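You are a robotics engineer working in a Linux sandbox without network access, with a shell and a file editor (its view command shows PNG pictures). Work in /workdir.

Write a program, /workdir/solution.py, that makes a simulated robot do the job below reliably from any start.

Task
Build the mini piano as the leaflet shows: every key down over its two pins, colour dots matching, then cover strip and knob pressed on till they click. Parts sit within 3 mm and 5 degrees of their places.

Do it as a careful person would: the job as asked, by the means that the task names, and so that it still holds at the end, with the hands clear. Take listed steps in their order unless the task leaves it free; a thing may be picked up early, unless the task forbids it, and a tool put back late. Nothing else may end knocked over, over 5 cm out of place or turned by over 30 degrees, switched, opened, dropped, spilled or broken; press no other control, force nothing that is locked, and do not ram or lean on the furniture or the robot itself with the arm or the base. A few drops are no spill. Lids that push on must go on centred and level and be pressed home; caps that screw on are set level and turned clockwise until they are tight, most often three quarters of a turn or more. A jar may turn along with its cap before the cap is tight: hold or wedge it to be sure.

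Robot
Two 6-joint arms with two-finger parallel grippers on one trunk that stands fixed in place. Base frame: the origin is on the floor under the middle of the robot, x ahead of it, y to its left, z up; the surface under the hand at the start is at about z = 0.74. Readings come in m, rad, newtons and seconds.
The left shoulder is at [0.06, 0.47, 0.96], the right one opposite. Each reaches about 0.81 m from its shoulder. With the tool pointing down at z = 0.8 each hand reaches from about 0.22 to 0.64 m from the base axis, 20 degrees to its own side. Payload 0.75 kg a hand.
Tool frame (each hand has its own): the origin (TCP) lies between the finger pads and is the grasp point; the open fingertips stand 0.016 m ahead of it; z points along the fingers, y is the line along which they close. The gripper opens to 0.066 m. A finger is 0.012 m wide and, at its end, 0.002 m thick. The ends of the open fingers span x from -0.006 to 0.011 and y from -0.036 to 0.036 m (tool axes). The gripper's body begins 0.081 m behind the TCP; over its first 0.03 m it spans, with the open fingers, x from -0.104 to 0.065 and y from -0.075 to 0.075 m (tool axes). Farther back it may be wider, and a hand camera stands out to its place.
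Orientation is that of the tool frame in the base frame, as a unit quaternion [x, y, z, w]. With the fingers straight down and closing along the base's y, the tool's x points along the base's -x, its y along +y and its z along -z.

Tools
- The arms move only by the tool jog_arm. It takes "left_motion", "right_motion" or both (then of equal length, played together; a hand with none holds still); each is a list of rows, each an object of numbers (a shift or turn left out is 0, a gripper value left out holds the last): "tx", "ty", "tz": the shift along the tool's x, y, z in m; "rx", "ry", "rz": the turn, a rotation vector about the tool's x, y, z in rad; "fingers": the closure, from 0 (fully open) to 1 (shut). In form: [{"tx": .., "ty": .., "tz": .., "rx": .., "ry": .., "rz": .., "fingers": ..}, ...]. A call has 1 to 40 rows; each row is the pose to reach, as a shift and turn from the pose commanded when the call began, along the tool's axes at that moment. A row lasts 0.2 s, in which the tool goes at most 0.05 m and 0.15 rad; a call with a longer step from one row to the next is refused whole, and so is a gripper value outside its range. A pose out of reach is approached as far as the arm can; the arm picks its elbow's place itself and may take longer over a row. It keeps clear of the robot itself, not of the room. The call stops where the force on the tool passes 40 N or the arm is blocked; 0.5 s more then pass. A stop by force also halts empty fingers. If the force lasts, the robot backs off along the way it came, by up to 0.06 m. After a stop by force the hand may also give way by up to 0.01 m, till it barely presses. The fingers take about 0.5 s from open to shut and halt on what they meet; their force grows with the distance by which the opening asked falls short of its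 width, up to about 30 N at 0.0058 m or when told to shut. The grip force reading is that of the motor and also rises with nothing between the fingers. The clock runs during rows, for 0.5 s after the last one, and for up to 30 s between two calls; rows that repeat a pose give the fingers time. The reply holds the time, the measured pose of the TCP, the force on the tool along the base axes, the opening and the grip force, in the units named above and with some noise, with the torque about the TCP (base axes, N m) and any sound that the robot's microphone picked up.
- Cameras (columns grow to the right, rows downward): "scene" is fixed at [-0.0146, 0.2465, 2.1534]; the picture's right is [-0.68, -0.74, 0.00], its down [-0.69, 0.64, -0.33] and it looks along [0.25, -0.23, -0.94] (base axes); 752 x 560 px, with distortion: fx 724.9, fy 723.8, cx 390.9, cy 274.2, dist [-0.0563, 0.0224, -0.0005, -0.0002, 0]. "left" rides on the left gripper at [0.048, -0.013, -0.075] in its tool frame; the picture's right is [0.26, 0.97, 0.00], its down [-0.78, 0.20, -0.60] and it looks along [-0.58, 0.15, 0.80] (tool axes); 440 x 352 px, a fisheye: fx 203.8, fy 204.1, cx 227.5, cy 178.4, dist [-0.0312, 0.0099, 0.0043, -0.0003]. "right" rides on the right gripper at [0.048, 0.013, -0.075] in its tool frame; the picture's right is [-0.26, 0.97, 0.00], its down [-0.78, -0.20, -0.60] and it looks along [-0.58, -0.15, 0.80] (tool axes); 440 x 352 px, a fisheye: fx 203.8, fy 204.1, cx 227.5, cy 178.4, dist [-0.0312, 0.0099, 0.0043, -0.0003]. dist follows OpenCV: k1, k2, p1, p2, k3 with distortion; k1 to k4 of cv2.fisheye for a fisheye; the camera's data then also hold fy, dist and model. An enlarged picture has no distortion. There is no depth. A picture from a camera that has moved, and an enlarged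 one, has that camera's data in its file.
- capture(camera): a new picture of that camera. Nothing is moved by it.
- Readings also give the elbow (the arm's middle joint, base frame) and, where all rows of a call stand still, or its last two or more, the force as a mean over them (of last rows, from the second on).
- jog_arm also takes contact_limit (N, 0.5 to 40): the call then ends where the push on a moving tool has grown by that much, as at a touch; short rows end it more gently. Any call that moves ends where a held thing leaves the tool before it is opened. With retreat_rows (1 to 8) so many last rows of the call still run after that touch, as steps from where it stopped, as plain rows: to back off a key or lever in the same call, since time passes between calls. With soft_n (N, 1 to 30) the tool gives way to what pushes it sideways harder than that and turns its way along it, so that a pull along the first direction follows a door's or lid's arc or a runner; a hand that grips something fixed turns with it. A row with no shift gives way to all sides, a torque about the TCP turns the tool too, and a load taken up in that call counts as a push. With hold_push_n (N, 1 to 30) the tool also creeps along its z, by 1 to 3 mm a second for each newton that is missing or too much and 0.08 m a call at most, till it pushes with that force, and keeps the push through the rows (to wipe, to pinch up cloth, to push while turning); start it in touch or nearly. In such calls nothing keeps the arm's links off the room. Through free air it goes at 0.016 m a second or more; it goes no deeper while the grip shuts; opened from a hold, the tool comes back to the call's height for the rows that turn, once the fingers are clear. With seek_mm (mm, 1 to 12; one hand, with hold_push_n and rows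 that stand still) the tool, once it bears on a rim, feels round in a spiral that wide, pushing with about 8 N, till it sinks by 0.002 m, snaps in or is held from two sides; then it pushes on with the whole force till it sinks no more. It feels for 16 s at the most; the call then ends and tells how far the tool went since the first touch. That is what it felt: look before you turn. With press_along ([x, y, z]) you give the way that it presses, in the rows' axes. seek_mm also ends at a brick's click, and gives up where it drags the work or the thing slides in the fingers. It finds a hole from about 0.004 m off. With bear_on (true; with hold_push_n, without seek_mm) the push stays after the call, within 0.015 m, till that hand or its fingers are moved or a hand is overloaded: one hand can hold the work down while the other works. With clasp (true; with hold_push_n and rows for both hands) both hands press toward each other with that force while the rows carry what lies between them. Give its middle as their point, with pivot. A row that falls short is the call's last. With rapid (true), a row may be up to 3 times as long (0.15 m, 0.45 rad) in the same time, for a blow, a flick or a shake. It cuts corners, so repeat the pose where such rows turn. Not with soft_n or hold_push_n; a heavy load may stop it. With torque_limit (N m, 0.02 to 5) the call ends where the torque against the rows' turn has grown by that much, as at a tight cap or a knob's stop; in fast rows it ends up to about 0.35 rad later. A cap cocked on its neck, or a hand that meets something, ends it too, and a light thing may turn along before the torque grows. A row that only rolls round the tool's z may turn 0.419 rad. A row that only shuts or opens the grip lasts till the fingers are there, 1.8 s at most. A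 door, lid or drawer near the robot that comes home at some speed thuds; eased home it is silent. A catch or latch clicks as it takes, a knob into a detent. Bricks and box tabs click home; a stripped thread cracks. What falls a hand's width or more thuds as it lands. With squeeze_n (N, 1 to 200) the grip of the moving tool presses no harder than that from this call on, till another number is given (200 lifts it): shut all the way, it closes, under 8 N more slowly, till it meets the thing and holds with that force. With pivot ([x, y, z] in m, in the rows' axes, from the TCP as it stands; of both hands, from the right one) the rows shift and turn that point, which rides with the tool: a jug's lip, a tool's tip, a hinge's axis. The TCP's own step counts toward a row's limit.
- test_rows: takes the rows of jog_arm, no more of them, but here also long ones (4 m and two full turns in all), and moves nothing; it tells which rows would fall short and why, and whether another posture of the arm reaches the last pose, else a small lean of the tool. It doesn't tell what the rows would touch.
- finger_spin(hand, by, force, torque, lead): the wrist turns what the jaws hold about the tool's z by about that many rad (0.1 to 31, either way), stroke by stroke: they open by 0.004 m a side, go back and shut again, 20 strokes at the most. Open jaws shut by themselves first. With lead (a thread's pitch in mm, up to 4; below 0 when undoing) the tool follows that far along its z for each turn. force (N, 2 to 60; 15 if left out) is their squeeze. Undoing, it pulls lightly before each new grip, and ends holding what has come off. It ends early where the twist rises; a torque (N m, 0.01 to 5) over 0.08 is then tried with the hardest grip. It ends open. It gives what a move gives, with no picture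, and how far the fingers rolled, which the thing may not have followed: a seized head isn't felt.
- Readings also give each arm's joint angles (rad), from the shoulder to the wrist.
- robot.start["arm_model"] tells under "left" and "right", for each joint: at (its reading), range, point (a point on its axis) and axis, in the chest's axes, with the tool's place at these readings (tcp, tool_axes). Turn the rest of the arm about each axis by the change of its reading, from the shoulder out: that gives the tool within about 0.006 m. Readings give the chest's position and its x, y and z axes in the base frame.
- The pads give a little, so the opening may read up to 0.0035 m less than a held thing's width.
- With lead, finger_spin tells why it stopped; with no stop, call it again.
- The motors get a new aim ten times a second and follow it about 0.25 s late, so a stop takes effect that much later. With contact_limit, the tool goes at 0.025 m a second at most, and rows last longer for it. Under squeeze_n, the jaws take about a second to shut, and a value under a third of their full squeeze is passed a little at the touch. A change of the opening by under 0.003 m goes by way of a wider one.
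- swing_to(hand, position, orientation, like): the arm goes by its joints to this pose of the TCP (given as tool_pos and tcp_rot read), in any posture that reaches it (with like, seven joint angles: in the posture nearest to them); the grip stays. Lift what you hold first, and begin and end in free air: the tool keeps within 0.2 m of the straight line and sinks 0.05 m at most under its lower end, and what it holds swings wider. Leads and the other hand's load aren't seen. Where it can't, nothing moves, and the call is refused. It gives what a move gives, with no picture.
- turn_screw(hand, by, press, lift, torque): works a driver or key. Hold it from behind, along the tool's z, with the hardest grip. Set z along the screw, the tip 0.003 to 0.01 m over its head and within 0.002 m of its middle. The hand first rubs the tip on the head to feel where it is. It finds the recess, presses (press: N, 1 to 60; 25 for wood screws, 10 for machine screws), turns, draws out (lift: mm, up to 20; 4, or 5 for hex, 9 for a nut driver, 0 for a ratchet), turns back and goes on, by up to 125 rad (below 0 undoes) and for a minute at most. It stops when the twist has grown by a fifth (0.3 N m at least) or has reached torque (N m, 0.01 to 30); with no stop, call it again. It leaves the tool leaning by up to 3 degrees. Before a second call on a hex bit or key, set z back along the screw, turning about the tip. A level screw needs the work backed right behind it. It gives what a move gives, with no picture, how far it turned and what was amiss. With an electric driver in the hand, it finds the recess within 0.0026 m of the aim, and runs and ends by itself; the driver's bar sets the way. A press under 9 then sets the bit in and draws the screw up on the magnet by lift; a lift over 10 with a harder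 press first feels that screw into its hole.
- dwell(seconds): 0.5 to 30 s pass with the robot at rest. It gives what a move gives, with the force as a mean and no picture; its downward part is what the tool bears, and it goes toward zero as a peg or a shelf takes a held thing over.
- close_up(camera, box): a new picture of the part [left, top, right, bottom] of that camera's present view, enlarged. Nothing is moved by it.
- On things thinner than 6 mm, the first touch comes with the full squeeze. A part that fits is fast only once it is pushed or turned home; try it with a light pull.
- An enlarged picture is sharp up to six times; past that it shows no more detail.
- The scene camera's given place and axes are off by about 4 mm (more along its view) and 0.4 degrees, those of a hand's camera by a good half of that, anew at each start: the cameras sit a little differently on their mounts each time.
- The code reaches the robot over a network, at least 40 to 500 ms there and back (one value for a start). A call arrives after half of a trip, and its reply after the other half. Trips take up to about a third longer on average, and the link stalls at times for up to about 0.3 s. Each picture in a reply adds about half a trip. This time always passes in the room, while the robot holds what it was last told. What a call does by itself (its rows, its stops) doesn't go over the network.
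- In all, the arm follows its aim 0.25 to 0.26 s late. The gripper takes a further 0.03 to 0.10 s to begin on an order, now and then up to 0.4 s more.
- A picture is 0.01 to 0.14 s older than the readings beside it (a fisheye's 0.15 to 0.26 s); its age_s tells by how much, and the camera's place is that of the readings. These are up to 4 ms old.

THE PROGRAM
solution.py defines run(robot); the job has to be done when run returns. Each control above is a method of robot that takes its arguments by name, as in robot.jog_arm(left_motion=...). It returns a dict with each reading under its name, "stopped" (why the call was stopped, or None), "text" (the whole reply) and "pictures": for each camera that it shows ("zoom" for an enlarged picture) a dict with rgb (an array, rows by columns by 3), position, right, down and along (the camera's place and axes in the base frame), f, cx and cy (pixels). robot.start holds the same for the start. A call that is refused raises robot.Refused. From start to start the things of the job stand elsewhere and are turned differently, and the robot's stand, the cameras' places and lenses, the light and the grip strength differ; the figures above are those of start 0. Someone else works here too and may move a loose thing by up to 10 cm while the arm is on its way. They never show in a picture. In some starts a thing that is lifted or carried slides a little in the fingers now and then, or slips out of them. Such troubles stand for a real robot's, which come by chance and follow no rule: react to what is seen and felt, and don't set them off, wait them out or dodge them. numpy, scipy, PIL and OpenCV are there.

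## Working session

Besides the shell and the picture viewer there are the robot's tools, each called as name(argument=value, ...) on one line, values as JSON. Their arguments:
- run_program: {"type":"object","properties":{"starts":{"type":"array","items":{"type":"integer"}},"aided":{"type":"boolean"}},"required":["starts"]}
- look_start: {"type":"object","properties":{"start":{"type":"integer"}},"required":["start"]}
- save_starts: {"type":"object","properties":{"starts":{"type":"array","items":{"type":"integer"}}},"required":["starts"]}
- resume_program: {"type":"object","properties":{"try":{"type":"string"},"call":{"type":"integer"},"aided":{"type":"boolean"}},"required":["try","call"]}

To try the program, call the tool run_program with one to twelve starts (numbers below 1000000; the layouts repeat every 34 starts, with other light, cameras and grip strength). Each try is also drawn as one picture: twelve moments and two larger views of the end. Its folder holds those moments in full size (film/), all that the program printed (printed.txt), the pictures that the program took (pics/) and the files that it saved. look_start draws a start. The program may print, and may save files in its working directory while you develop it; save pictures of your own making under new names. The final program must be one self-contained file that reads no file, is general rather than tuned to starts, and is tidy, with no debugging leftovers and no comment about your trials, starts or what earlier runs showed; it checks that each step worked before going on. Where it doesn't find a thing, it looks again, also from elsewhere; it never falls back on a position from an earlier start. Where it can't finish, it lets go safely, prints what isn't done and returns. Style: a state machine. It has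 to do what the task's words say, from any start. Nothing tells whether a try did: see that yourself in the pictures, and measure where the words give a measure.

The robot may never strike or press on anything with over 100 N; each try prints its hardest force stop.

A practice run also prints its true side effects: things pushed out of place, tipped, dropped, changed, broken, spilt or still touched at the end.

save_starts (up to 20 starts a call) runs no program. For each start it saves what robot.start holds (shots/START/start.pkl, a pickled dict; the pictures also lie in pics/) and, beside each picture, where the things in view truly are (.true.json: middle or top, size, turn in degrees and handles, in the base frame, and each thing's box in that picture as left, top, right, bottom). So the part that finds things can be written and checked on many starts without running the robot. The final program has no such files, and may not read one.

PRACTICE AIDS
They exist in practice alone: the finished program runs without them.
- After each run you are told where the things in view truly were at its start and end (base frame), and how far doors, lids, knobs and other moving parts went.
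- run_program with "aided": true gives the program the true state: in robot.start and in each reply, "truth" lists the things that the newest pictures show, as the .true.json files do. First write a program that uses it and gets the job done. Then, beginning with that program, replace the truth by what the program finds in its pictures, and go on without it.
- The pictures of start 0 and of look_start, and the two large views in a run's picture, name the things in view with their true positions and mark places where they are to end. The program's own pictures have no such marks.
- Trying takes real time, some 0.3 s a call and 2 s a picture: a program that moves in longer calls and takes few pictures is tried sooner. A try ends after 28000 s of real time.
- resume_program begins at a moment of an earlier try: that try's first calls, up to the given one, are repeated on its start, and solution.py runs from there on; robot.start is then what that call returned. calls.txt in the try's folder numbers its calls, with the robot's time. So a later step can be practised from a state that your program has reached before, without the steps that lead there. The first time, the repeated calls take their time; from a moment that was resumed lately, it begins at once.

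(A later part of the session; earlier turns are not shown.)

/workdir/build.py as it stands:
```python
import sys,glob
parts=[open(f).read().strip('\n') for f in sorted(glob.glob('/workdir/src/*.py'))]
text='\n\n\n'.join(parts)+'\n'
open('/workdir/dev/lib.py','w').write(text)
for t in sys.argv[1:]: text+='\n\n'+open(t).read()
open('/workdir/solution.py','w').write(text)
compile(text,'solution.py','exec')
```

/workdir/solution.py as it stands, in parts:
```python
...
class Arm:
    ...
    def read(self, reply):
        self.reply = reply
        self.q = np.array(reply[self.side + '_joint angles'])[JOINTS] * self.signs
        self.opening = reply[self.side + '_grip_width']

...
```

```bash
cd /workdir && python3 build.py && awk 'length>120' solution.py | head; wc solution.py; python3 -c "import ast;ast.parse(open('solution.py').read())"; tail -30 solution.py; grep -n "open(\|pickle\|inject\|@@" solution.py | head; cp solution.py tmp/solution_run039.py; cp -r src src_run039
```

```text
  2241  13715 111487 solution.py
            return self.survey
        return self.grasp

    def recover(self):
        """Rises clear, then puts down what is still held, or takes stock anew."""
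        arm = self.arm
        if arm is None or arm not in self.out:
            return self.survey
        if self.plan is not None:
            self.plan.part.distrust(self.plan.grip)
        if self.held is not None:
            rise = np.clip(TABLE_Z + 0.12 - arm.tip()[2, 3], 0.01, 0.06)
            arm.move_joints(arm.raised(arm.q, rise), pace=0.01, free=False)
            if arm.opening > EMPTY_OPENING:
                self.failed_to_put += 1
                return self.put_back if self.failed_to_put > 2 else self.set_down
        self.let_go()
        if self.part is not None:
            self.part.lose()
        return self.survey

    def finish(self):
        """Lets go of anything still held, on the table, and takes the hands clear."""
        if self.held is not None:
            self.put_back()
        self.park()


def run(robot):
    Builder(robot).run()
```

run_program(starts=[278,279,280,281,282,283,284,285,286,287])

```text
start 278: the program ran to its end; ended at 1103 s after 610 calls; force stops 0; side effects: none; picture: runs/039_start278/film.png
truly, at the start (base frame, m): red-dot piano key middle [0.368, 0.049, 0.748], turned -97.0 degrees; orange-dot piano key middle [0.465, -0.529, 0.748], turned 179.0 degrees; yellow-dot piano key middle [0.641, 0.116, 0.748], turned -19.0 degrees; green-dot piano key middle [0.339, 0.165, 0.748], turned -106.0 degrees; teal-dot piano key middle [0.34, -0.444, 0.748], turned -93.0 degrees; blue-dot piano key middle [0.361, -0.018, 0.748], turned -85.0 degrees; purple-dot piano key middle [0.552, 0.008, 0.748], turned -94.0 degrees; pink-dot piano key middle [0.475, -0.369, 0.748], turned -65.0 degrees; black piano key middle [0.519, 0.136, 0.753], turned -117.0 degrees; black piano key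 middle [0.595, -0.131, 0.753], turned 24.0 degrees; black piano key middle [0.492, 0.232, 0.753], turned 26.0 degrees; black piano key middle [0.343, -0.546, 0.753], turned -143.0 degrees; black piano key middle [0.571, -0.355, 0.753], turned 180.0 degrees; cover strip middle [0.33, -0.248, 0.749], turned -94.0 degrees; volume knob middle [0.52, -0.446, 0.749], turned 28.0 degrees; piano frame middle [0.463, -0.182, 0.768], turned -90.0 degrees
truly, at the end (base frame, m): red-dot piano key middle [0.464, -0.115, 0.768], turned -90.0 degrees; orange-dot piano key middle [0.463, -0.138, 0.768], turned -90.0 degrees; yellow-dot piano key middle [0.464, -0.161, 0.768], turned -90.0 degrees; green-dot piano key middle [0.464, -0.185, 0.768], turned -90.0 degrees; teal-dot piano key middle [0.464, -0.209, 0.768], turned -90.0 degrees; blue-dot piano key middle [0.464, -0.232, 0.768], turned -90.0 degrees; purple-dot piano key middle [0.464, -0.255, 0.768], turned -90.0 degrees; pink-dot piano key middle [0.465, -0.279, 0.768], turned -90.0 degrees; black piano key middle [0.484, -0.152, 0.773], turned -90.0 degrees; black piano key middle [0.485, -0.193, 0.773], turned -90.0 degrees; black piano key middle [0.484, -0.123, 0.773], turned -90.0 degrees; black piano key middle [0.485, -0.247, 0.773], turned -90.0 degrees; black piano key middle [0.485, -0.22, 0.773], turned -90.0 degrees; cover strip middle [0.524, -0.196, 0.787], turned -90.0 degrees; volume knob middle [0.43, -0.078, 0.795], turned -17.0 degrees; brown mailer right front ear middle [0.322, 0.46, 0.741], turned to -0.0 degrees (shut 90.0, open 0.0)
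truly, parts that move: brown mailer right front ear turns from 90 (shut) to 0 (open) degrees: -0 at the start, -0 to -0 on the way, -0 at the end
black key: right arm, seat
black key: right arm, seat
black key: left arm, relay
black key: right arm, seat
black key: left arm, relay
black key: right arm, seat
The black key has slid in the fingers.
black key: right arm, relay
The black key has slid in the fingers.
black key: right arm, seat
red key: right arm, seat
orange key: right arm, seat
yellow key: left arm, relay
yellow key: right arm, seat
teal key: right arm, seat
blue key: right arm, seat
pink key: right arm, seat
green key: left arm, relay
green key: right arm, seat
purple key: left arm, relay
purple key: right arm, seat
cover strip: right arm, seat
knob: right arm, seat
The piano is built.

start 279: the program ran to its end; ended at 1122 s after 580 calls; force stops 0; side effects: none; picture: runs/039_start279/film.png
truly, at the start (base frame, m): red-dot piano key middle [0.339, 0.16, 0.748], turned -90.0 degrees; orange-dot piano key middle [0.621, -0.418, 0.748], turned -95.0 degrees; yellow-dot piano key middle [0.639, 0.242, 0.748], turned 87.0 degrees; green-dot piano key middle [0.336, 0.255, 0.748], turned -155.0 degrees; teal-dot piano key middle [0.46, -0.358, 0.748], turned -94.0 degrees; blue-dot piano key middle [0.359, 0.1, 0.748], turned -81.0 degrees; purple-dot piano key middle [0.447, 0.306, 0.748], turned -22.0 degrees; pink-dot piano key middle [0.375, -0.48, 0.748], turned 42.0 degrees; black piano key middle [0.667, 0.199, 0.753], turned -94.0 degrees; black piano key middle [0.516, 0.134, 0.753], turned 115.0 degrees; black piano key middle [0.588, -0.026, 0.753], turned -155.0 degrees; black piano key middle [0.367, -0.281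, 0.753], turned 70.0 degrees; black piano key middle [0.484, -0.302, 0.753], turned 77.0 degrees; cover strip middle [0.309, -0.1, 0.749], turned -82.0 degrees; volume knob middle [0.621, -0.18, 0.749], turned 91.0 degrees; piano frame middle [0.463, -0.082, 0.768], turned -90.0 degrees
truly, at the end (base frame, m): red-dot piano key middle [0.464, -0.014, 0.768], turned -89.0 degrees; orange-dot piano key middle [0.464, -0.038, 0.768], turned -90.0 degrees; yellow-dot piano key middle [0.464, -0.061, 0.768], turned -90.0 degrees; green-dot piano key middle [0.465, -0.085, 0.768], turned -89.0 degrees; teal-dot piano key middle [0.465, -0.108, 0.768], turned -90.0 degrees; blue-dot piano key middle [0.465, -0.132, 0.768], turned -90.0 degrees; purple-dot piano key middle [0.465, -0.155, 0.768], turned -90.0 degrees; pink-dot piano key middle [0.465, -0.179, 0.768], turned -90.0 degrees; black piano key middle [0.484, -0.024, 0.773], turned -90.0 degrees; black piano key middle [0.485, -0.052, 0.773], turned -90.0 degrees; black piano key middle [0.485, -0.093, 0.773], turned -90.0 degrees; black piano key middle [0.485, -0.12, 0.773], turned -90.0 degrees; black piano key middle [0.485, -0.147, 0.773], turned -89.0 degrees; cover strip middle [0.524, -0.096, 0.787], turned 90.0 degrees; volume knob middle [0.43, 0.022, 0.795], turned 115.0 degrees; brown mailer right front ear middle [0.322, 0.56, 0.741], turned to -0.0 degrees (shut 90.0, open 0.0)
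truly, parts that move: brown mailer right front ear turns from 90 (shut) to 0 (open) degrees: -0 at the start, -0 to -0 on the way, -0 at the end
black key: left arm, seat
The black key has slid in the fingers.
The black key has slid in the fingers.
black key: right arm, seat
The black key has slid in the fingers.
black key: right arm, seat
black key: left arm, relay
black key: right arm, seat
black key: right arm, relay
black key: right arm, seat
red key: left arm, seat
The red key has slid in the fingers.
orange key: right arm, seat
yellow key: left arm, relay
yellow key: right arm, seat
teal key: right arm, seat
blue key: right arm, seat
The blue key has slid in the fingers.
The blue key has slid in the fingers.
pink key: right arm, seat
green key: left arm, relay
green key: right arm, seat
purple key: left arm, relay
purple key: right arm, seat
cover strip: right arm, seat
The cover strip has slid in the fingers.
The cover strip has slid in the fingers.
The cover strip has slid in the fingers.
The cover strip has slid in the fingers.
knob: right arm, seat
The piano is built.

start 280: the program ran to its end; ended at 1293 s after 730 calls; force stops 0; side effects: none; picture: runs/039_start280/film.png
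truly, at the start (base frame, m): red-dot piano key middle [0.347, 0.065, 0.748], turned -90.0 degrees; orange-dot piano key middle [0.578, -0.393, 0.748], turned 62.0 degrees; yellow-dot piano key middle [0.466, 0.209, 0.748], turned -176.0 degrees; green-dot piano key middle [0.352, 0.169, 0.748], turned -75.0 degrees; teal-dot piano key middle [0.424, -0.458, 0.748], turned -60.0 degrees; blue-dot piano key middle [0.411, -0.003, 0.748], turned -90.0 degrees; purple-dot piano key middle [0.556, 0.069, 0.748], turned -89.0 degrees; pink-dot piano key middle [0.374, -0.344, 0.748], turned -88.0 degrees; black piano key middle [0.382, 0.104, 0.753], turned -91.0 degrees; black piano key middle [0.582, -0.017, 0.753], turned -101.0 degrees; black piano key middle [0.566, 0.179, 0.753], turned -53.0 degrees; black piano key middle [0.622, -0.533, 0.753], turned -163.0 degrees; black piano key middle [0.612, -0.131, 0.753], turned 27.0 degrees; cover strip middle [0.308, -0.146, 0.749], turned 97.0 degrees; volume knob middle [0.348, -0.553, 0.749], turned 140.0 degrees; memory stick box middle [0.335, 0.265, 0.748], turned -8.0 degrees
truly, at the end (base frame, m): red-dot piano key middle [0.461, -0.115, 0.768], turned -90.0 degrees; orange-dot piano key middle [0.461, -0.139, 0.768], turned -90.0 degrees; yellow-dot piano key middle [0.461, -0.162, 0.768], turned -90.0 degrees; green-dot piano key middle [0.461, -0.186, 0.768], turned -90.0 degrees; teal-dot piano key middle [0.461, -0.209, 0.768], turned -90.0 degrees; blue-dot piano key middle [0.46, -0.232, 0.768], turned -90.0 degrees; purple-dot piano key middle [0.46, -0.256, 0.768], turned -90.0 degrees; pink-dot piano key middle [0.461, -0.28, 0.768], turned -90.0 degrees; black piano key middle [0.481, -0.153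, 0.773], turned -90.0 degrees; black piano key middle [0.481, -0.194, 0.773], turned -90.0 degrees; black piano key middle [0.482, -0.125, 0.773], turned -90.0 degrees; black piano key middle [0.481, -0.248, 0.773], turned -91.0 degrees; black piano key middle [0.481, -0.221, 0.773], turned -90.0 degrees; cover strip middle [0.52, -0.198, 0.787], turned 90.0 degrees; volume knob middle [0.428, -0.078, 0.795], turned 116.0 degrees; brown mailer right front ear middle [0.322, 0.46, 0.741], turned to -0.0 degrees (shut 90.0, open 0.0)
truly, parts that move: brown mailer right front ear turns from 90 (shut) to 0 (open) degrees: -0 at the start, -0 to -0 on the way, -0 at the end; brown mailer front wall turns from 90 (shut) to 0 (open) degrees: -0 at the start, -0 to -0 on the way, -0 at the end
black key: right arm, seat
black key: left arm, relay
black key: right arm, seat
black key: left arm, relay
black key: right arm, seat
black key: left arm, relay
The black key has slid in the fingers.
black key: right arm, seat
black key: right arm, relay
Trouble in set_down: the right arm was stopped: stopped in row 7 (right hand): the held thing left the tool; the commanded pose is now the measured one
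black key: right arm, seat
The black key has slid in the fingers.
red key: right arm, seat
orange key: right arm, seat
Trouble in grasp: the right arm was stopped: stopped in row 10 (right hand): the held thing left the tool; the commanded pose is now the measured one
orange key: right arm, relay
orange key: right arm, relay
orange key: right arm, relay
orange key: right arm, relay
orange key: right arm, relay
orange key: right arm, seat
yellow key: left arm, relay
yellow key: right arm, seat
teal key: right arm, seat
blue key: right arm, seat
pink key: right arm, seat
green key: left arm, relay
green key: right arm, seat
The green key has slid in the fingers.
purple key: left arm, relay
purple key: right arm, seat
cover strip: right arm, seat
knob: right arm, seat
The piano is built.

start 281: the program ran to its end; ended at 1093 s after 657 calls; force stops 0; side effects: none; picture: runs/039_start281/film.png
truly, at the start (base frame, m): red-dot piano key middle [0.508, 0.359, 0.748], turned 95.0 degrees; orange-dot piano key middle [0.633, -0.229, 0.748], turned 29.0 degrees; yellow-dot piano key middle [0.593, 0.256, 0.748], turned -110.0 degrees; green-dot piano key middle [0.365, 0.274, 0.748], turned -104.0 degrees; teal-dot piano key middle [0.491, -0.448, 0.748], turned -142.0 degrees; blue-dot piano key middle [0.427, 0.08, 0.748], turned -95.0 degrees; purple-dot piano key middle [0.543, 0.138, 0.748], turned -91.0 degrees; pink-dot piano key middle [0.336, -0.246, 0.748], turned -87.0 degrees; black piano key middle [0.393, 0.159, 0.753], turned 109.0 degrees; black piano key middle [0.606, 0.041, 0.753], turned -74.0 degrees; black piano key middle [0.556, 0.18, 0.753], turned -80.0 degrees; black piano key middle [0.527, -0.277, 0.753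], turned -159.0 degrees; black piano key middle [0.662, -0.359, 0.753], turned 119.0 degrees; cover strip middle [0.303, -0.051, 0.749], turned -92.0 degrees; volume knob middle [0.618, -0.125, 0.749], turned 172.0 degrees; piano frame middle [0.463, -0.082, 0.768], turned -90.0 degrees
truly, at the end (base frame, m): red-dot piano key middle [0.465, -0.016, 0.768], turned -91.0 degrees; orange-dot piano key middle [0.465, -0.039, 0.768], turned -91.0 degrees; yellow-dot piano key middle [0.464, -0.063, 0.768], turned -91.0 degrees; green-dot piano key middle [0.464, -0.086, 0.768], turned -91.0 degrees; teal-dot piano key middle [0.464, -0.11, 0.768], turned -90.0 degrees; blue-dot piano key middle [0.463, -0.133, 0.768], turned -91.0 degrees; purple-dot piano key middle [0.463, -0.157, 0.768], turned -91.0 degrees; pink-dot piano key middle [0.463, -0.18, 0.768], turned -91.0 degrees; black piano key middle [0.485, -0.053, 0.773], turned -91.0 degrees; black piano key middle [0.484, -0.095, 0.773], turned -91.0 degrees; black piano key middle [0.485, -0.025, 0.773], turned -91.0 degrees; black piano key middle [0.484, -0.122, 0.773], turned -91.0 degrees; black piano key middle [0.484, -0.149, 0.773], turned -91.0 degrees; cover strip middle [0.523, -0.099, 0.787], turned 89.0 degrees; volume knob middle [0.432, 0.021, 0.795], turned 171.0 degrees; brown mailer right front ear middle [0.322, 0.56, 0.741], turned to -0.0 degrees (shut 90.0, open 0.0)
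truly, parts that move: brown mailer right front ear turns from 90 (shut) to 0 (open) degrees: -0 at the start, -0 to -0 on the way, -0 at the end
black key: left arm, seat
black key: right arm, seat
black key: right arm, seat
black key: left arm, relay
black key: right arm, seat
The black key has slid in the fingers.
The black key has slid in the fingers.
black key: left arm, relay
black key: right arm, seat
red key: left arm, seat
orange key: right arm, relay
orange key: right arm, seat
yellow key: left arm, relay
yellow key: right arm, seat
The yellow key has slid in the fingers.
The yellow key has slid in the fingers.
The yellow key has slid in the fingers.
The yellow key has slid in the fingers.
teal key: right arm, seat
pink key: right arm, seat
green key: left arm, relay
green key: right arm, seat
blue key: left arm, relay
The blue key has slid in the fingers.
blue key: right arm, seat
purple key: left arm, relay
purple key: right arm, seat
The purple key has slid in the fingers.
The purple key has slid in the fingers.
cover strip: right arm, seat
knob: right arm, seat
The piano is built.

start 282: the program ran to its end; ended at 1196 s after 627 calls; force stops 0; side effects: none; picture: runs/039_start282/film.png
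truly, at the start (base frame, m): red-dot piano key middle [0.298, 0.159, 0.748], turned -93.0 degrees; orange-dot piano key middle [0.434, -0.386, 0.748], turned 19.0 degrees; yellow-dot piano key middle [0.664, 0.302, 0.748], turned -125.0 degrees; green-dot piano key middle [0.372, 0.279, 0.748], turned -105.0 degrees; teal-dot piano key middle [0.256, -0.182, 0.748], turned 23.0 degrees; blue-dot piano key middle [0.309, 0.094, 0.748], turned -94.0 degrees; purple-dot piano key middle [0.482, 0.143, 0.748], turned -90.0 degrees; pink-dot piano key middle [0.302, -0.381, 0.748], turned -57.0 degrees; black piano key middle [0.308, 0.21, 0.753], turned -98.0 degrees; black piano key middle [0.45, 0.107, 0.753], turned -88.0 degrees; black piano key middle [0.508, 0.261, 0.753], turned 49.0 degrees; black piano key middle [0.373, -0.261, 0.753], turned 101.0 degrees; black piano key middle [0.624, -0.391, 0.753], turned -72.0 degrees; cover strip middle [0.564, -0.16, 0.749], turned 88.0 degrees; volume knob middle [0.552, -0.33, 0.749], turned -15.0 degrees; piano frame middle [0.413, -0.082, 0.768], turned -90.0 degrees
truly, at the end (base frame, m): red-dot piano key middle [0.413, -0.014, 0.768], turned -90.0 degrees; orange-dot piano key middle [0.414, -0.038, 0.768], turned -90.0 degrees; yellow-dot piano key middle [0.413, -0.061, 0.768], turned -90.0 degrees; green-dot piano key middle [0.413, -0.085, 0.768], turned -90.0 degrees; teal-dot piano key middle [0.414, -0.108, 0.768], turned -90.0 degrees; blue-dot piano key middle [0.413, -0.132, 0.768], turned -90.0 degrees; purple-dot piano key middle [0.413, -0.155, 0.768], turned -90.0 degrees; pink-dot piano key middle [0.414, -0.179, 0.768], turned -90.0 degrees; black piano key middle [0.434, -0.052, 0.773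], turned -90.0 degrees; black piano key middle [0.434, -0.093, 0.773], turned -90.0 degrees; black piano key middle [0.434, -0.024, 0.773], turned -90.0 degrees; black piano key middle [0.434, -0.121, 0.773], turned -90.0 degrees; black piano key middle [0.434, -0.147, 0.773], turned -90.0 degrees; cover strip middle [0.473, -0.097, 0.787], turned 90.0 degrees; volume knob middle [0.38, 0.022, 0.795], turned -26.0 degrees; brown mailer right wall top middle [0.365, 0.503, 0.741], turned to 0.0 degrees (shut 90.0, open 0.0)
truly, parts that move: brown mailer right inner wall turns from 90 (shut) to 0 (open) degrees: 0 at the start, 0 to 0 on the way, 0 at the end; brown mailer right wall top turns from 90 (shut) to 0 (open) degrees: 0 at the start, 0 to 0 on the way, 0 at the end
black key: left arm, seat
black key: right arm, seat
black key: right arm, seat
black key: left arm, relay
black key: right arm, seat
black key: left arm, relay
The black key has slid in the fingers.
black key: right arm, seat
red key: left arm, seat
orange key: right arm, seat
yellow key: left arm, seat
teal key: right arm, seat
teal key: right arm, seat
blue key: right arm, seat
Trouble in grasp: the fingers do not get down round the blue key
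blue key: right arm, seat
pink key: right arm, seat
green key: left arm, relay
green key: right arm, seat
purple key: left arm, relay
purple key: right arm, seat
cover strip: right arm, seat
knob: right arm, seat
The knob has slid in the fingers.
Trouble in press: the knob does not click
The knob has slid in the fingers.
knob: left arm, seat
The piano is built.

start 283: the program ran to its end; ended at 1030 s after 570 calls; force stops 0; side effects: none; picture: runs/039_start283/film.png
truly, at the start (base frame, m): red-dot piano key middle [0.29, 0.007, 0.748], turned -88.0 degrees; orange-dot piano key middle [0.511, -0.503, 0.748], turned -72.0 degrees; yellow-dot piano key middle [0.575, 0.087, 0.748], turned -81.0 degrees; green-dot piano key middle [0.332, 0.13, 0.748], turned -65.0 degrees; teal-dot piano key middle [0.473, -0.602, 0.748], turned 98.0 degrees; blue-dot piano key middle [0.373, -0.068, 0.748], turned -83.0 degrees; purple-dot piano key middle [0.491, -0.004, 0.748], turned -73.0 degrees; pink-dot piano key middle [0.31, -0.573, 0.748], turned 84.0 degrees; black piano key middle [0.308, 0.057, 0.753], turned -76.0 degrees; black piano key middle [0.522, -0.066, 0.753], turned -90.0 degrees; black piano key middle [0.516, 0.177, 0.753], turned 126.0 degrees; black piano key middle [0.366, -0.483, 0.753], turned -42.0 degrees; black piano key middle [0.521, -0.425, 0.753], turned 65.0 degrees; cover strip middle [0.246, -0.306, 0.749], turned -87.0 degrees; volume knob middle [0.404, -0.405, 0.749], turned -76.0 degrees; piano frame middle [0.413, -0.232, 0.768], turned -90.0 degrees
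truly, at the end (base frame, m): red-dot piano key middle [0.414, -0.165, 0.768], turned -90.0 degrees; orange-dot piano key middle [0.414, -0.188, 0.768], turned -90.0 degrees; yellow-dot piano key middle [0.414, -0.212, 0.768], turned -90.0 degrees; green-dot piano key middle [0.414, -0.235, 0.768], turned -90.0 degrees; teal-dot piano key middle [0.414, -0.259, 0.768], turned -90.0 degrees; blue-dot piano key middle [0.414, -0.283, 0.768], turned -90.0 degrees; purple-dot piano key middle [0.414, -0.305, 0.768], turned -90.0 degrees; pink-dot piano key middle [0.415, -0.329, 0.768], turned -90.0 degrees; black piano key middle [0.435, -0.203, 0.773], turned -89.0 degrees; black piano key middle [0.435, -0.243, 0.773], turned -90.0 degrees; black piano key middle [0.435, -0.174, 0.773], turned -90.0 degrees; black piano key middle [0.435, -0.297, 0.773], turned -90.0 degrees; black piano key middle [0.435, -0.27, 0.773], turned -90.0 degrees; cover strip middle [0.473, -0.247, 0.787], turned -90.0 degrees; volume knob middle [0.38, -0.128, 0.795], turned 105.0 degrees; brown mailer front wall middle [0.271, 0.52, 0.741], turned to -0.0 degrees (shut 90.0, open 0.0)
truly, parts that move: brown mailer front wall turns from 90 (shut) to 0 (open) degrees: -0 at the start, -0 to -0 on the way, -0 at the end
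black key: right arm, seat
black key: right arm, seat
black key: right arm, seat
black key: right arm, seat
The black key has slid in the fingers.
black key: left arm, relay
black key: right arm, seat
red key: right arm, seat
orange key: right arm, seat
yellow key: left arm, relay
yellow key: right arm, seat
yellow key: right arm, seat
green key: right arm, seat
The green key has slid in the fingers.
The green key has slid in the fingers.
teal key: right arm, seat
purple key: right arm, seat
pink key: right arm, seat
blue key: right arm, relay
blue key: right arm, seat
cover strip: right arm, seat
Trouble in grasp: the right arm was stopped: out of reach
cover strip: right arm, seat
Trouble in grasp: the right arm was stopped: out of reach
cover strip: right arm, drag
cover strip: right arm, seat
knob: right arm, seat
The piano is built.

start 284: the program ran to its end; ended at 1277 s after 659 calls; force stops 0; side effects: none; picture: runs/039_start284/film.png
truly, at the start (base frame, m): red-dot piano key middle [0.369, 0.153, 0.748], turned -92.0 degrees; orange-dot piano key middle [0.528, -0.353, 0.748], turned -80.0 degrees; yellow-dot piano key middle [0.539, 0.252, 0.748], turned -90.0 degrees; green-dot piano key middle [0.376, 0.275, 0.748], turned -79.0 degrees; teal-dot piano key middle [0.297, -0.427, 0.748], turned 169.0 degrees; blue-dot piano key middle [0.339, 0.092, 0.748], turned -99.0 degrees; purple-dot piano key middle [0.597, 0.144, 0.748], turned 15.0 degrees; pink-dot piano key middle [0.604, -0.461, 0.748], turned -44.0 degrees; black piano key middle [0.441, 0.2, 0.753], turned -97.0 degrees; black piano key middle [0.7, 0.322, 0.753], turned -34.0 degrees; black piano key middle [0.638, -0.059, 0.753], turned -177.0 degrees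; black piano key middle [0.52, -0.269, 0.753], turned -52.0 degrees; black piano key middle [0.391, -0.424, 0.753], turned -125.0 degrees; cover strip middle [0.314, -0.147, 0.749], turned -95.0 degrees; volume knob middle [0.584, -0.119, 0.749], turned 115.0 degrees; piano frame middle [0.463, -0.082, 0.768], turned -90.0 degrees
truly, at the end (base frame, m): red-dot piano key middle [0.463, -0.014, 0.768], turned -90.0 degrees; orange-dot piano key middle [0.464, -0.038, 0.768], turned -90.0 degrees; yellow-dot piano key middle [0.463, -0.062, 0.768], turned -90.0 degrees; green-dot piano key middle [0.463, -0.085, 0.768], turned -90.0 degrees; teal-dot piano key middle [0.463, -0.109, 0.768], turned -90.0 degrees; blue-dot piano key middle [0.463, -0.132, 0.768], turned -90.0 degrees; purple-dot piano key middle [0.463, -0.155, 0.768], turned -90.0 degrees; pink-dot piano key middle [0.463, -0.179, 0.768], turned -90.0 degrees; black piano key middle [0.484, -0.052, 0.773], turned -90.0 degrees; black piano key middle [0.484, -0.024, 0.773], turned -91.0 degrees; black piano key middle [0.484, -0.094, 0.773], turned -90.0 degrees; black piano key middle [0.484, -0.12, 0.773], turned -90.0 degrees; black piano key middle [0.484, -0.147, 0.773], turned -90.0 degrees; cover strip middle [0.523, -0.097, 0.787], turned 90.0 degrees; volume knob middle [0.43, 0.022, 0.795], turned 133.0 degrees; brown mailer right front ear middle [0.322, 0.56, 0.741], turned to -0.0 degrees (shut 90.0, open 0.0)
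truly, parts that move: brown mailer right front ear turns from 90 (shut) to 0 (open) degrees: -0 at the start, -0 to -0 on the way, -0 at the end
black key: right arm, seat
The black key has slid in the fingers.
black key: right arm, seat
The black key has slid in the fingers.
black key: left arm, relay
black key: right arm, seat
black key: left arm, relay
black key: right arm, seat
The black key has slid in the fingers.
black key: right arm, relay
The black key has slid in the fingers.
black key: right arm, seat
The black key has slid in the fingers.
red key: left arm, seat
orange key: right arm, seat
The orange key has slid in the fingers.
yellow key: left arm, relay
yellow key: right arm, seat
The yellow key has slid in the fingers.
teal key: right arm, seat
pink key: right arm, seat
green key: left arm, relay
Trouble in grasp: the green key is not under the hand
green key: left arm, relay
green key: right arm, seat
blue key: left arm, relay
blue key: right arm, seat
purple key: left arm, relay
purple key: right arm, seat
cover strip: right arm, seat
knob: right arm, relay
knob: right arm, seat
The knob has slid in the fingers.
The piano is built.

start 285: the program ran to its end; ended at 1123 s after 589 calls; force stops 0; side effects: none; picture: runs/039_start285/film.png
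truly, at the start (base frame, m): red-dot piano key middle [0.355, 0.052, 0.748], turned -82.0 degrees; orange-dot piano key middle [0.491, -0.597, 0.748], turned -84.0 degrees; yellow-dot piano key middle [0.525, 0.181, 0.748], turned 13.0 degrees; green-dot piano key middle [0.416, 0.182, 0.748], turned -110.0 degrees; teal-dot piano key middle [0.343, -0.489, 0.748], turned -104.0 degrees; blue-dot piano key middle [0.364, -0.017, 0.748], turned -93.0 degrees; purple-dot piano key middle [0.536, 0.063, 0.748], turned -105.0 degrees; pink-dot piano key middle [0.413, -0.392, 0.748], turned -105.0 degrees; black piano key middle [0.329, 0.11, 0.753], turned -92.0 degrees; black piano key middle [0.534, -0.011, 0.753], turned 82.0 degrees; black piano key middle [0.622, 0.163, 0.753], turned 108.0 degrees; black piano key middle [0.64, -0.454, 0.753], turned 92.0 degrees; black piano key middle [0.588, -0.24, 0.753], turned -153.0 degrees; cover strip middle [0.323, -0.222, 0.749], turned -80.0 degrees; volume knob middle [0.538, -0.399, 0.749], turned 136.0 degrees; piano frame middle [0.463, -0.182, 0.768], turned -90.0 degrees
truly, at the end (base frame, m): red-dot piano key middle [0.464, -0.114, 0.768], turned -90.0 degrees; orange-dot piano key middle [0.464, -0.138, 0.768], turned -90.0 degrees; yellow-dot piano key middle [0.464, -0.162, 0.768], turned -90.0 degrees; green-dot piano key middle [0.464, -0.185, 0.768], turned -90.0 degrees; teal-dot piano key middle [0.464, -0.209, 0.768], turned -90.0 degrees; blue-dot piano key middle [0.464, -0.232, 0.768], turned -90.0 degrees; purple-dot piano key middle [0.464, -0.256, 0.768], turned -90.0 degrees; pink-dot piano key middle [0.464, -0.279, 0.768], turned -90.0 degrees; black piano key middle [0.485, -0.152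, 0.773], turned -90.0 degrees; black piano key middle [0.485, -0.193, 0.773], turned -90.0 degrees; black piano key middle [0.484, -0.124, 0.773], turned -90.0 degrees; black piano key middle [0.485, -0.247, 0.773], turned -90.0 degrees; black piano key middle [0.485, -0.22, 0.773], turned -90.0 degrees; cover strip middle [0.523, -0.197, 0.787], turned -90.0 degrees; volume knob middle [0.43, -0.078, 0.795], turned 114.0 degrees; brown mailer right front ear middle [0.322, 0.46, 0.741], turned to -0.0 degrees (shut 90.0, open 0.0)
truly, parts that move: brown mailer right front ear turns from 90 (shut) to 0 (open) degrees: -0 at the start, -0 to -0 on the way, -0 at the end
black key: right arm, seat
The black key has slid in the fingers.
black key: right arm, seat
The black key has slid in the fingers.
black key: left arm, relay
black key: right arm, seat
black key: left arm, relay
black key: right arm, seat
The black key has slid in the fingers.
black key: right arm, relay
The black key has slid in the fingers.
black key: right arm, seat
red key: right arm, seat
orange key: right arm, seat
yellow key: left arm, relay
yellow key: right arm, seat
teal key: right arm, seat
blue key: right arm, seat
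pink key: right arm, seat
green key: left arm, relay
green key: right arm, seat
purple key: left arm, relay
purple key: right arm, seat
cover strip: right arm, seat
knob: right arm, seat
The piano is built.

start 286: the program ran to its end; ended at 1106 s after 601 calls; force stops 0; side effects: none; picture: runs/039_start286/film.png
truly, at the start (base frame, m): red-dot piano key middle [0.328, 0.109, 0.748], turned -89.0 degrees; orange-dot piano key middle [0.471, -0.444, 0.748], turned -54.0 degrees; yellow-dot piano key middle [0.525, 0.274, 0.748], turned 40.0 degrees; green-dot piano key middle [0.295, 0.207, 0.748], turned -76.0 degrees; teal-dot piano key middle [0.364, -0.471, 0.748], turned 179.0 degrees; blue-dot piano key middle [0.307, 0.036, 0.748], turned 84.0 degrees; purple-dot piano key middle [0.504, 0.117, 0.748], turned -123.0 degrees; pink-dot piano key middle [0.594, -0.317, 0.748], turned -80.0 degrees; black piano key middle [0.336, 0.15, 0.753], turned -83.0 degrees; black piano key middle [0.55, -0.022, 0.753], turned 138.0 degrees; black piano key middle [0.403, 0.26, 0.753], turned 5.0 degrees; black piano key middle [0.364, -0.329, 0.753], turned 74.0 degrees; black piano key middle [0.274, -0.422, 0.753], turned 99.0 degrees; cover strip middle [0.263, -0.175, 0.749], turned -81.0 degrees; volume knob middle [0.431, -0.54, 0.749], turned 3.0 degrees; piano frame middle [0.413, -0.132, 0.768], turned -90.0 degrees
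truly, at the end (base frame, m): red-dot piano key middle [0.413, -0.064, 0.768], turned -90.0 degrees; orange-dot piano key middle [0.414, -0.088, 0.768], turned -90.0 degrees; yellow-dot piano key middle [0.413, -0.112, 0.768], turned -90.0 degrees; green-dot piano key middle [0.413, -0.135, 0.768], turned -90.0 degrees; teal-dot piano key middle [0.414, -0.159, 0.768], turned -90.0 degrees; blue-dot piano key middle [0.414, -0.182, 0.768], turned -90.0 degrees; purple-dot piano key middle [0.413, -0.206, 0.768], turned -90.0 degrees; pink-dot piano key middle [0.413, -0.229, 0.768], turned -90.0 degrees; black piano key middle [0.435, -0.102, 0.773], turned -90.0 degrees; black piano key middle [0.434, -0.143, 0.773], turned -90.0 degrees; black piano key middle [0.434, -0.074, 0.773], turned -90.0 degrees; black piano key middle [0.434, -0.17, 0.773], turned -90.0 degrees; black piano key middle [0.434, -0.197, 0.773], turned -90.0 degrees; cover strip middle [0.473, -0.147, 0.787], turned -90.0 degrees; volume knob middle [0.38, -0.028, 0.795], turned -20.0 degrees; brown mailer right front ear middle [0.272, 0.51, 0.741], turned to -0.0 degrees (shut 90.0, open 0.0)
truly, parts that move: brown mailer right front ear turns from 90 (shut) to 0 (open) degrees: -0 at the start, -0 to -0 on the way, -0 at the end
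black key: right arm, seat
The black key has slid in the fingers.
black key: right arm, seat
The black key has slid in the fingers.
black key: right arm, seat
black key: left arm, relay
The black key has slid in the fingers.
black key: right arm, seat
black key: left arm, relay
black key: right arm, seat
red key: left arm, seat
The red key has slid in the fingers.
The red key has slid in the fingers.
Trouble in lower: a pose is out of the left arm's reach
red key: right arm, seat
orange key: right arm, seat
yellow key: left arm, relay
yellow key: right arm, seat
teal key: right arm, seat
The teal key has slid in the fingers.
pink key: right arm, seat
green key: left arm, relay
green key: right arm, seat
blue key: left arm, relay
blue key: right arm, seat
purple key: left arm, relay
purple key: right arm, seat
cover strip: right arm, seat
knob: right arm, seat
The piano is built.

start 287: the program ran to its end; ended at 1267 s after 620 calls; force stops 0; side effects: none; picture: runs/039_start287/film.png
truly, at the start (base frame, m): red-dot piano key middle [0.377, 0.168, 0.748], turned -95.0 degrees; orange-dot piano key middle [0.616, -0.342, 0.748], turned -96.0 degrees; yellow-dot piano key middle [0.497, 0.299, 0.748], turned 120.0 degrees; green-dot piano key middle [0.342, 0.27, 0.748], turned -90.0 degrees; teal-dot piano key middle [0.397, -0.484, 0.748], turned 0.0 degrees; blue-dot piano key middle [0.373, 0.091, 0.748], turned -86.0 degrees; purple-dot piano key middle [0.542, 0.118, 0.748], turned -104.0 degrees; pink-dot piano key middle [0.299, -0.443, 0.748], turned -173.0 degrees; black piano key middle [0.347, 0.211, 0.753], turned -94.0 degrees; black piano key middle [0.696, 0.269, 0.753], turned -13.0 degrees; black piano key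 middle [0.514, 0.184, 0.753], turned -108.0 degrees; black piano key middle [0.405, -0.269, 0.753], turned -125.0 degrees; black piano key middle [0.45, -0.435, 0.753], turned 156.0 degrees; cover strip middle [0.308, -0.088, 0.749], turned 99.0 degrees; volume knob middle [0.5, -0.29, 0.749], turned -84.0 degrees; piano frame middle [0.463, -0.082, 0.768], turned -90.0 degrees
truly, at the end (base frame, m): red-dot piano key middle [0.463, -0.014, 0.768], turned -90.0 degrees; orange-dot piano key middle [0.463, -0.038, 0.768], turned -90.0 degrees; yellow-dot piano key middle [0.464, -0.061, 0.768], turned -90.0 degrees; green-dot piano key middle [0.464, -0.085, 0.768], turned -90.0 degrees; teal-dot piano key middle [0.464, -0.109, 0.768], turned -90.0 degrees; blue-dot piano key middle [0.464, -0.132, 0.768], turned -90.0 degrees; purple-dot piano key middle [0.464, -0.156, 0.768], turned -90.0 degrees; pink-dot piano key middle [0.464, -0.179, 0.768], turned -90.0 degrees; black piano key middle [0.484, -0.053, 0.773], turned -90.0 degrees; black piano key middle [0.484, -0.024, 0.773], turned -90.0 degrees; black piano key middle [0.484, -0.093, 0.773], turned -90.0 degrees; black piano key middle [0.485, -0.12, 0.773], turned -90.0 degrees; black piano key middle [0.485, -0.147, 0.773], turned -90.0 degrees; cover strip middle [0.523, -0.097, 0.787], turned 90.0 degrees; volume knob middle [0.43, 0.022, 0.795], turned 74.0 degrees; brown mailer right front ear middle [0.322, 0.56, 0.741], turned to -0.0 degrees (shut 90.0, open 0.0)
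truly, parts that move: brown mailer right front ear turns from 90 (shut) to 0 (open) degrees: -0 at the start, -0 to -0 on the way, -0 at the end
black key: right arm, seat
black key: right arm, seat
black key: left arm, relay
black key: right arm, seat
black key: left arm, relay
black key: right arm, seat
black key: left arm, relay
The black key has slid in the fingers.
black key: right arm, seat
red key: left arm, seat
orange key: right arm, seat
yellow key: left arm, relay
yellow key: right arm, seat
teal key: right arm, seat
The teal key has slid in the fingers.
blue key: right arm, seat
The blue key has slid in the fingers.
The blue key has slid in the fingers.
The blue key has slid in the fingers.
pink key: right arm, seat
green key: left arm, relay
green key: right arm, seat
purple key: left arm, relay
purple key: right arm, seat
Trouble in grasp: the right arm was stopped: stopped in row 10 (right hand): the held thing left the tool; the commanded pose is now the measured one
purple key: right arm, seat
cover strip: right arm, seat
The cover strip has slid in the fingers.
knob: right arm, seat
The piano is built.
```

View /workdir/runs/039_start282/film.png

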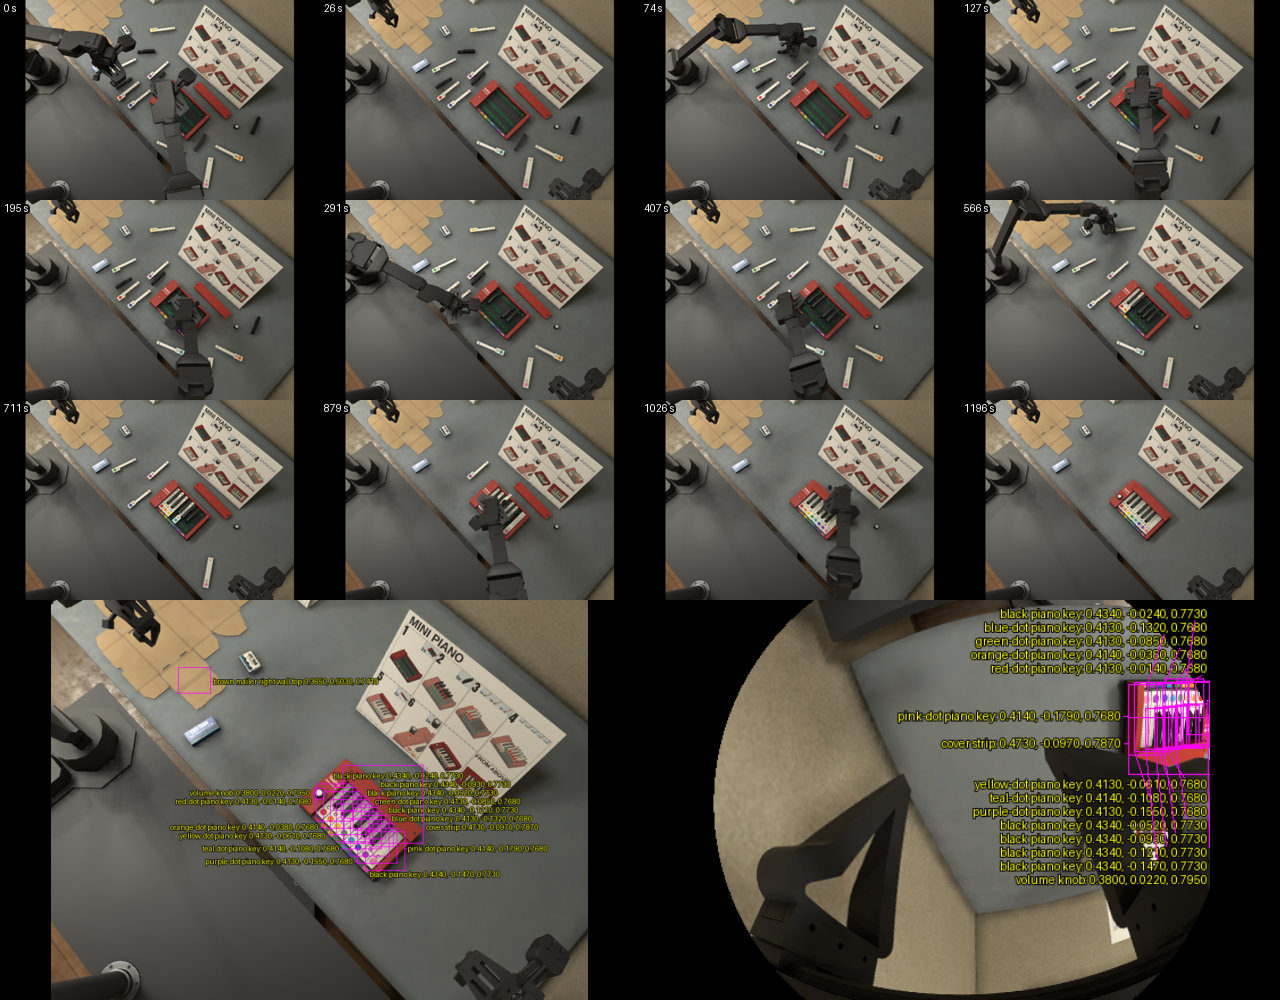

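View /workdir/runs/039_start280/film.png

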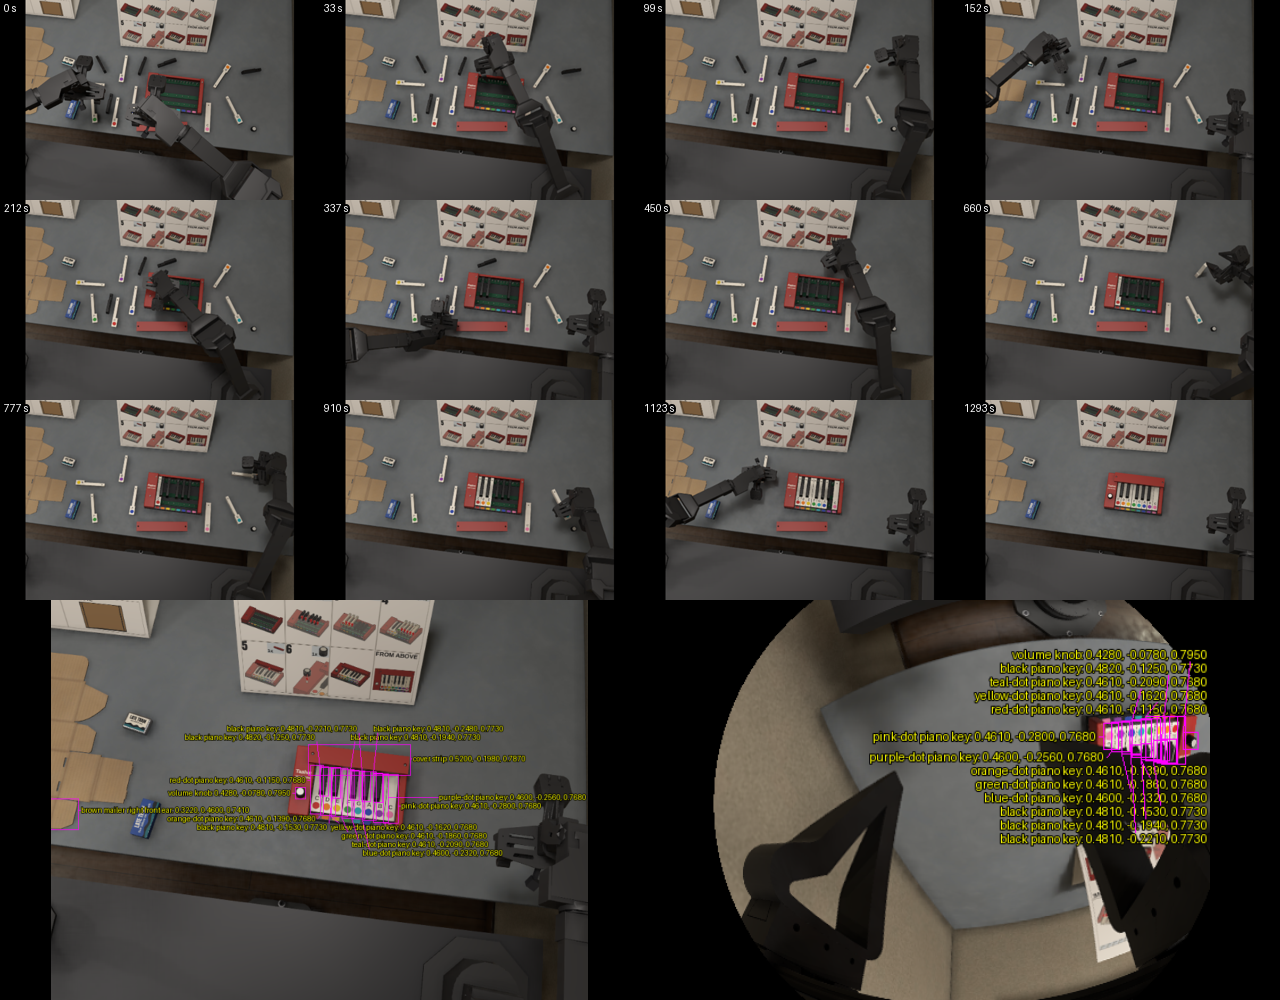

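```bash
cd /workdir; ls runs/039_start282; head -5 runs/039_start282/calls.txt; tail -75 runs/039_start282/calls.txt | cut -c1-200; grep -c -i "click" runs/039_start*/calls.txt; grep -c -i "thud" runs/039_start*/calls.txt
```

```text
calls.txt
film
film.png
pics
printed.txt
solution.py
1 1.1 s swing_to
2 5.2 s jog_arm
3 6.1 s swing_to
4 10.8 s jog_arm
5 11.0 s capture
553 1065.1 s jog_arm
554 1065.3 s capture
555 1067.4 s jog_arm
556 1067.6 s capture
557 1070.0 s jog_arm
558 1070.2 s capture
559 1072.3 s jog_arm
560 1072.5 s capture
561 1074.7 s jog_arm
562 1074.8 s capture
563 1077.0 s jog_arm
564 1077.3 s capture
565 1079.6 s jog_arm
566 1079.8 s capture
567 1082.1 s jog_arm
568 1082.3 s capture
569 1084.5 s jog_arm
570 1084.7 s capture
571 1087.2 s jog_arm
572 1087.5 s capture
573 1089.8 s jog_arm
574 1090.0 s capture
575 1092.2 s jog_arm
576 1092.4 s capture
577 1094.7 s jog_arm
578 1094.9 s capture
579 1097.1 s jog_arm
580 1097.2 s capture
581 1099.4 s jog_arm
582 1099.6 s capture
583 1102.0 s jog_arm
584 1102.1 s capture
585 1105.1 s jog_arm
586 1107.4 s jog_arm
587 1109.5 s jog_arm
588 1111.8 s jog_arm
589 1114.3 s jog_arm
590 1116.8 s jog_arm
591 1119.9 s jog_arm
592 1122.1 s jog_arm
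593 1126.2 s jog_arm
594 1126.4 s capture
595 1129.1 s jog_arm
596 1131.4 s jog_arm
597 1132.8 s jog_arm
598 1134.9 s jog_arm
599 1136.8 s jog_arm
600 1137.0 s capture
601 1143.3 s jog_arm
602 1150.4 s jog_arm
603 1150.6 s capture
604 1152.9 s jog_arm
605 1153.1 s capture
606 1155.7 s jog_arm
607 1155.9 s capture
608 1157.2 s jog_arm
609 1160.1 s jog_arm
610 1160.3 s capture
611 1168.8 s jog_arm
612 1169.0 s capture
613 1172.1 s jog_arm
614 1172.3 s capture
615 1174.6 s jog_arm
616 1174.8 s capture
617 1177.0 s jog_arm
618 1177.2 s capture
619 1179.5 s jog_arm
620 1179.7 s capture
621 1182.1 s jog_arm
622 1184.0 s jog_arm
623 1185.5 s jog_arm
624 1187.6 s jog_arm
625 1189.5 s jog_arm
626 1189.7 s capture
627 1196.1 s jog_arm
runs/039_start278/calls.txt:0
runs/039_start279/calls.txt:0
runs/039_start280/calls.txt:0
runs/039_start281/calls.txt:0
runs/039_start282/calls.txt:0
runs/039_start283/calls.txt:0
runs/039_start284/calls.txt:0
runs/039_start285/calls.txt:0
runs/039_start286/calls.txt:0
runs/039_start287/calls.txt:0
runs/039_start278/calls.txt:0
runs/039_start279/calls.txt:0
runs/039_start280/calls.txt:0
runs/039_start281/calls.txt:0
runs/039_start282/calls.txt:0
runs/039_start283/calls.txt:0
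runs/039_start284/calls.txt:0
runs/039_start285/calls.txt:0
runs/039_start286/calls.txt:0
runs/039_start287/calls.txt:0
```

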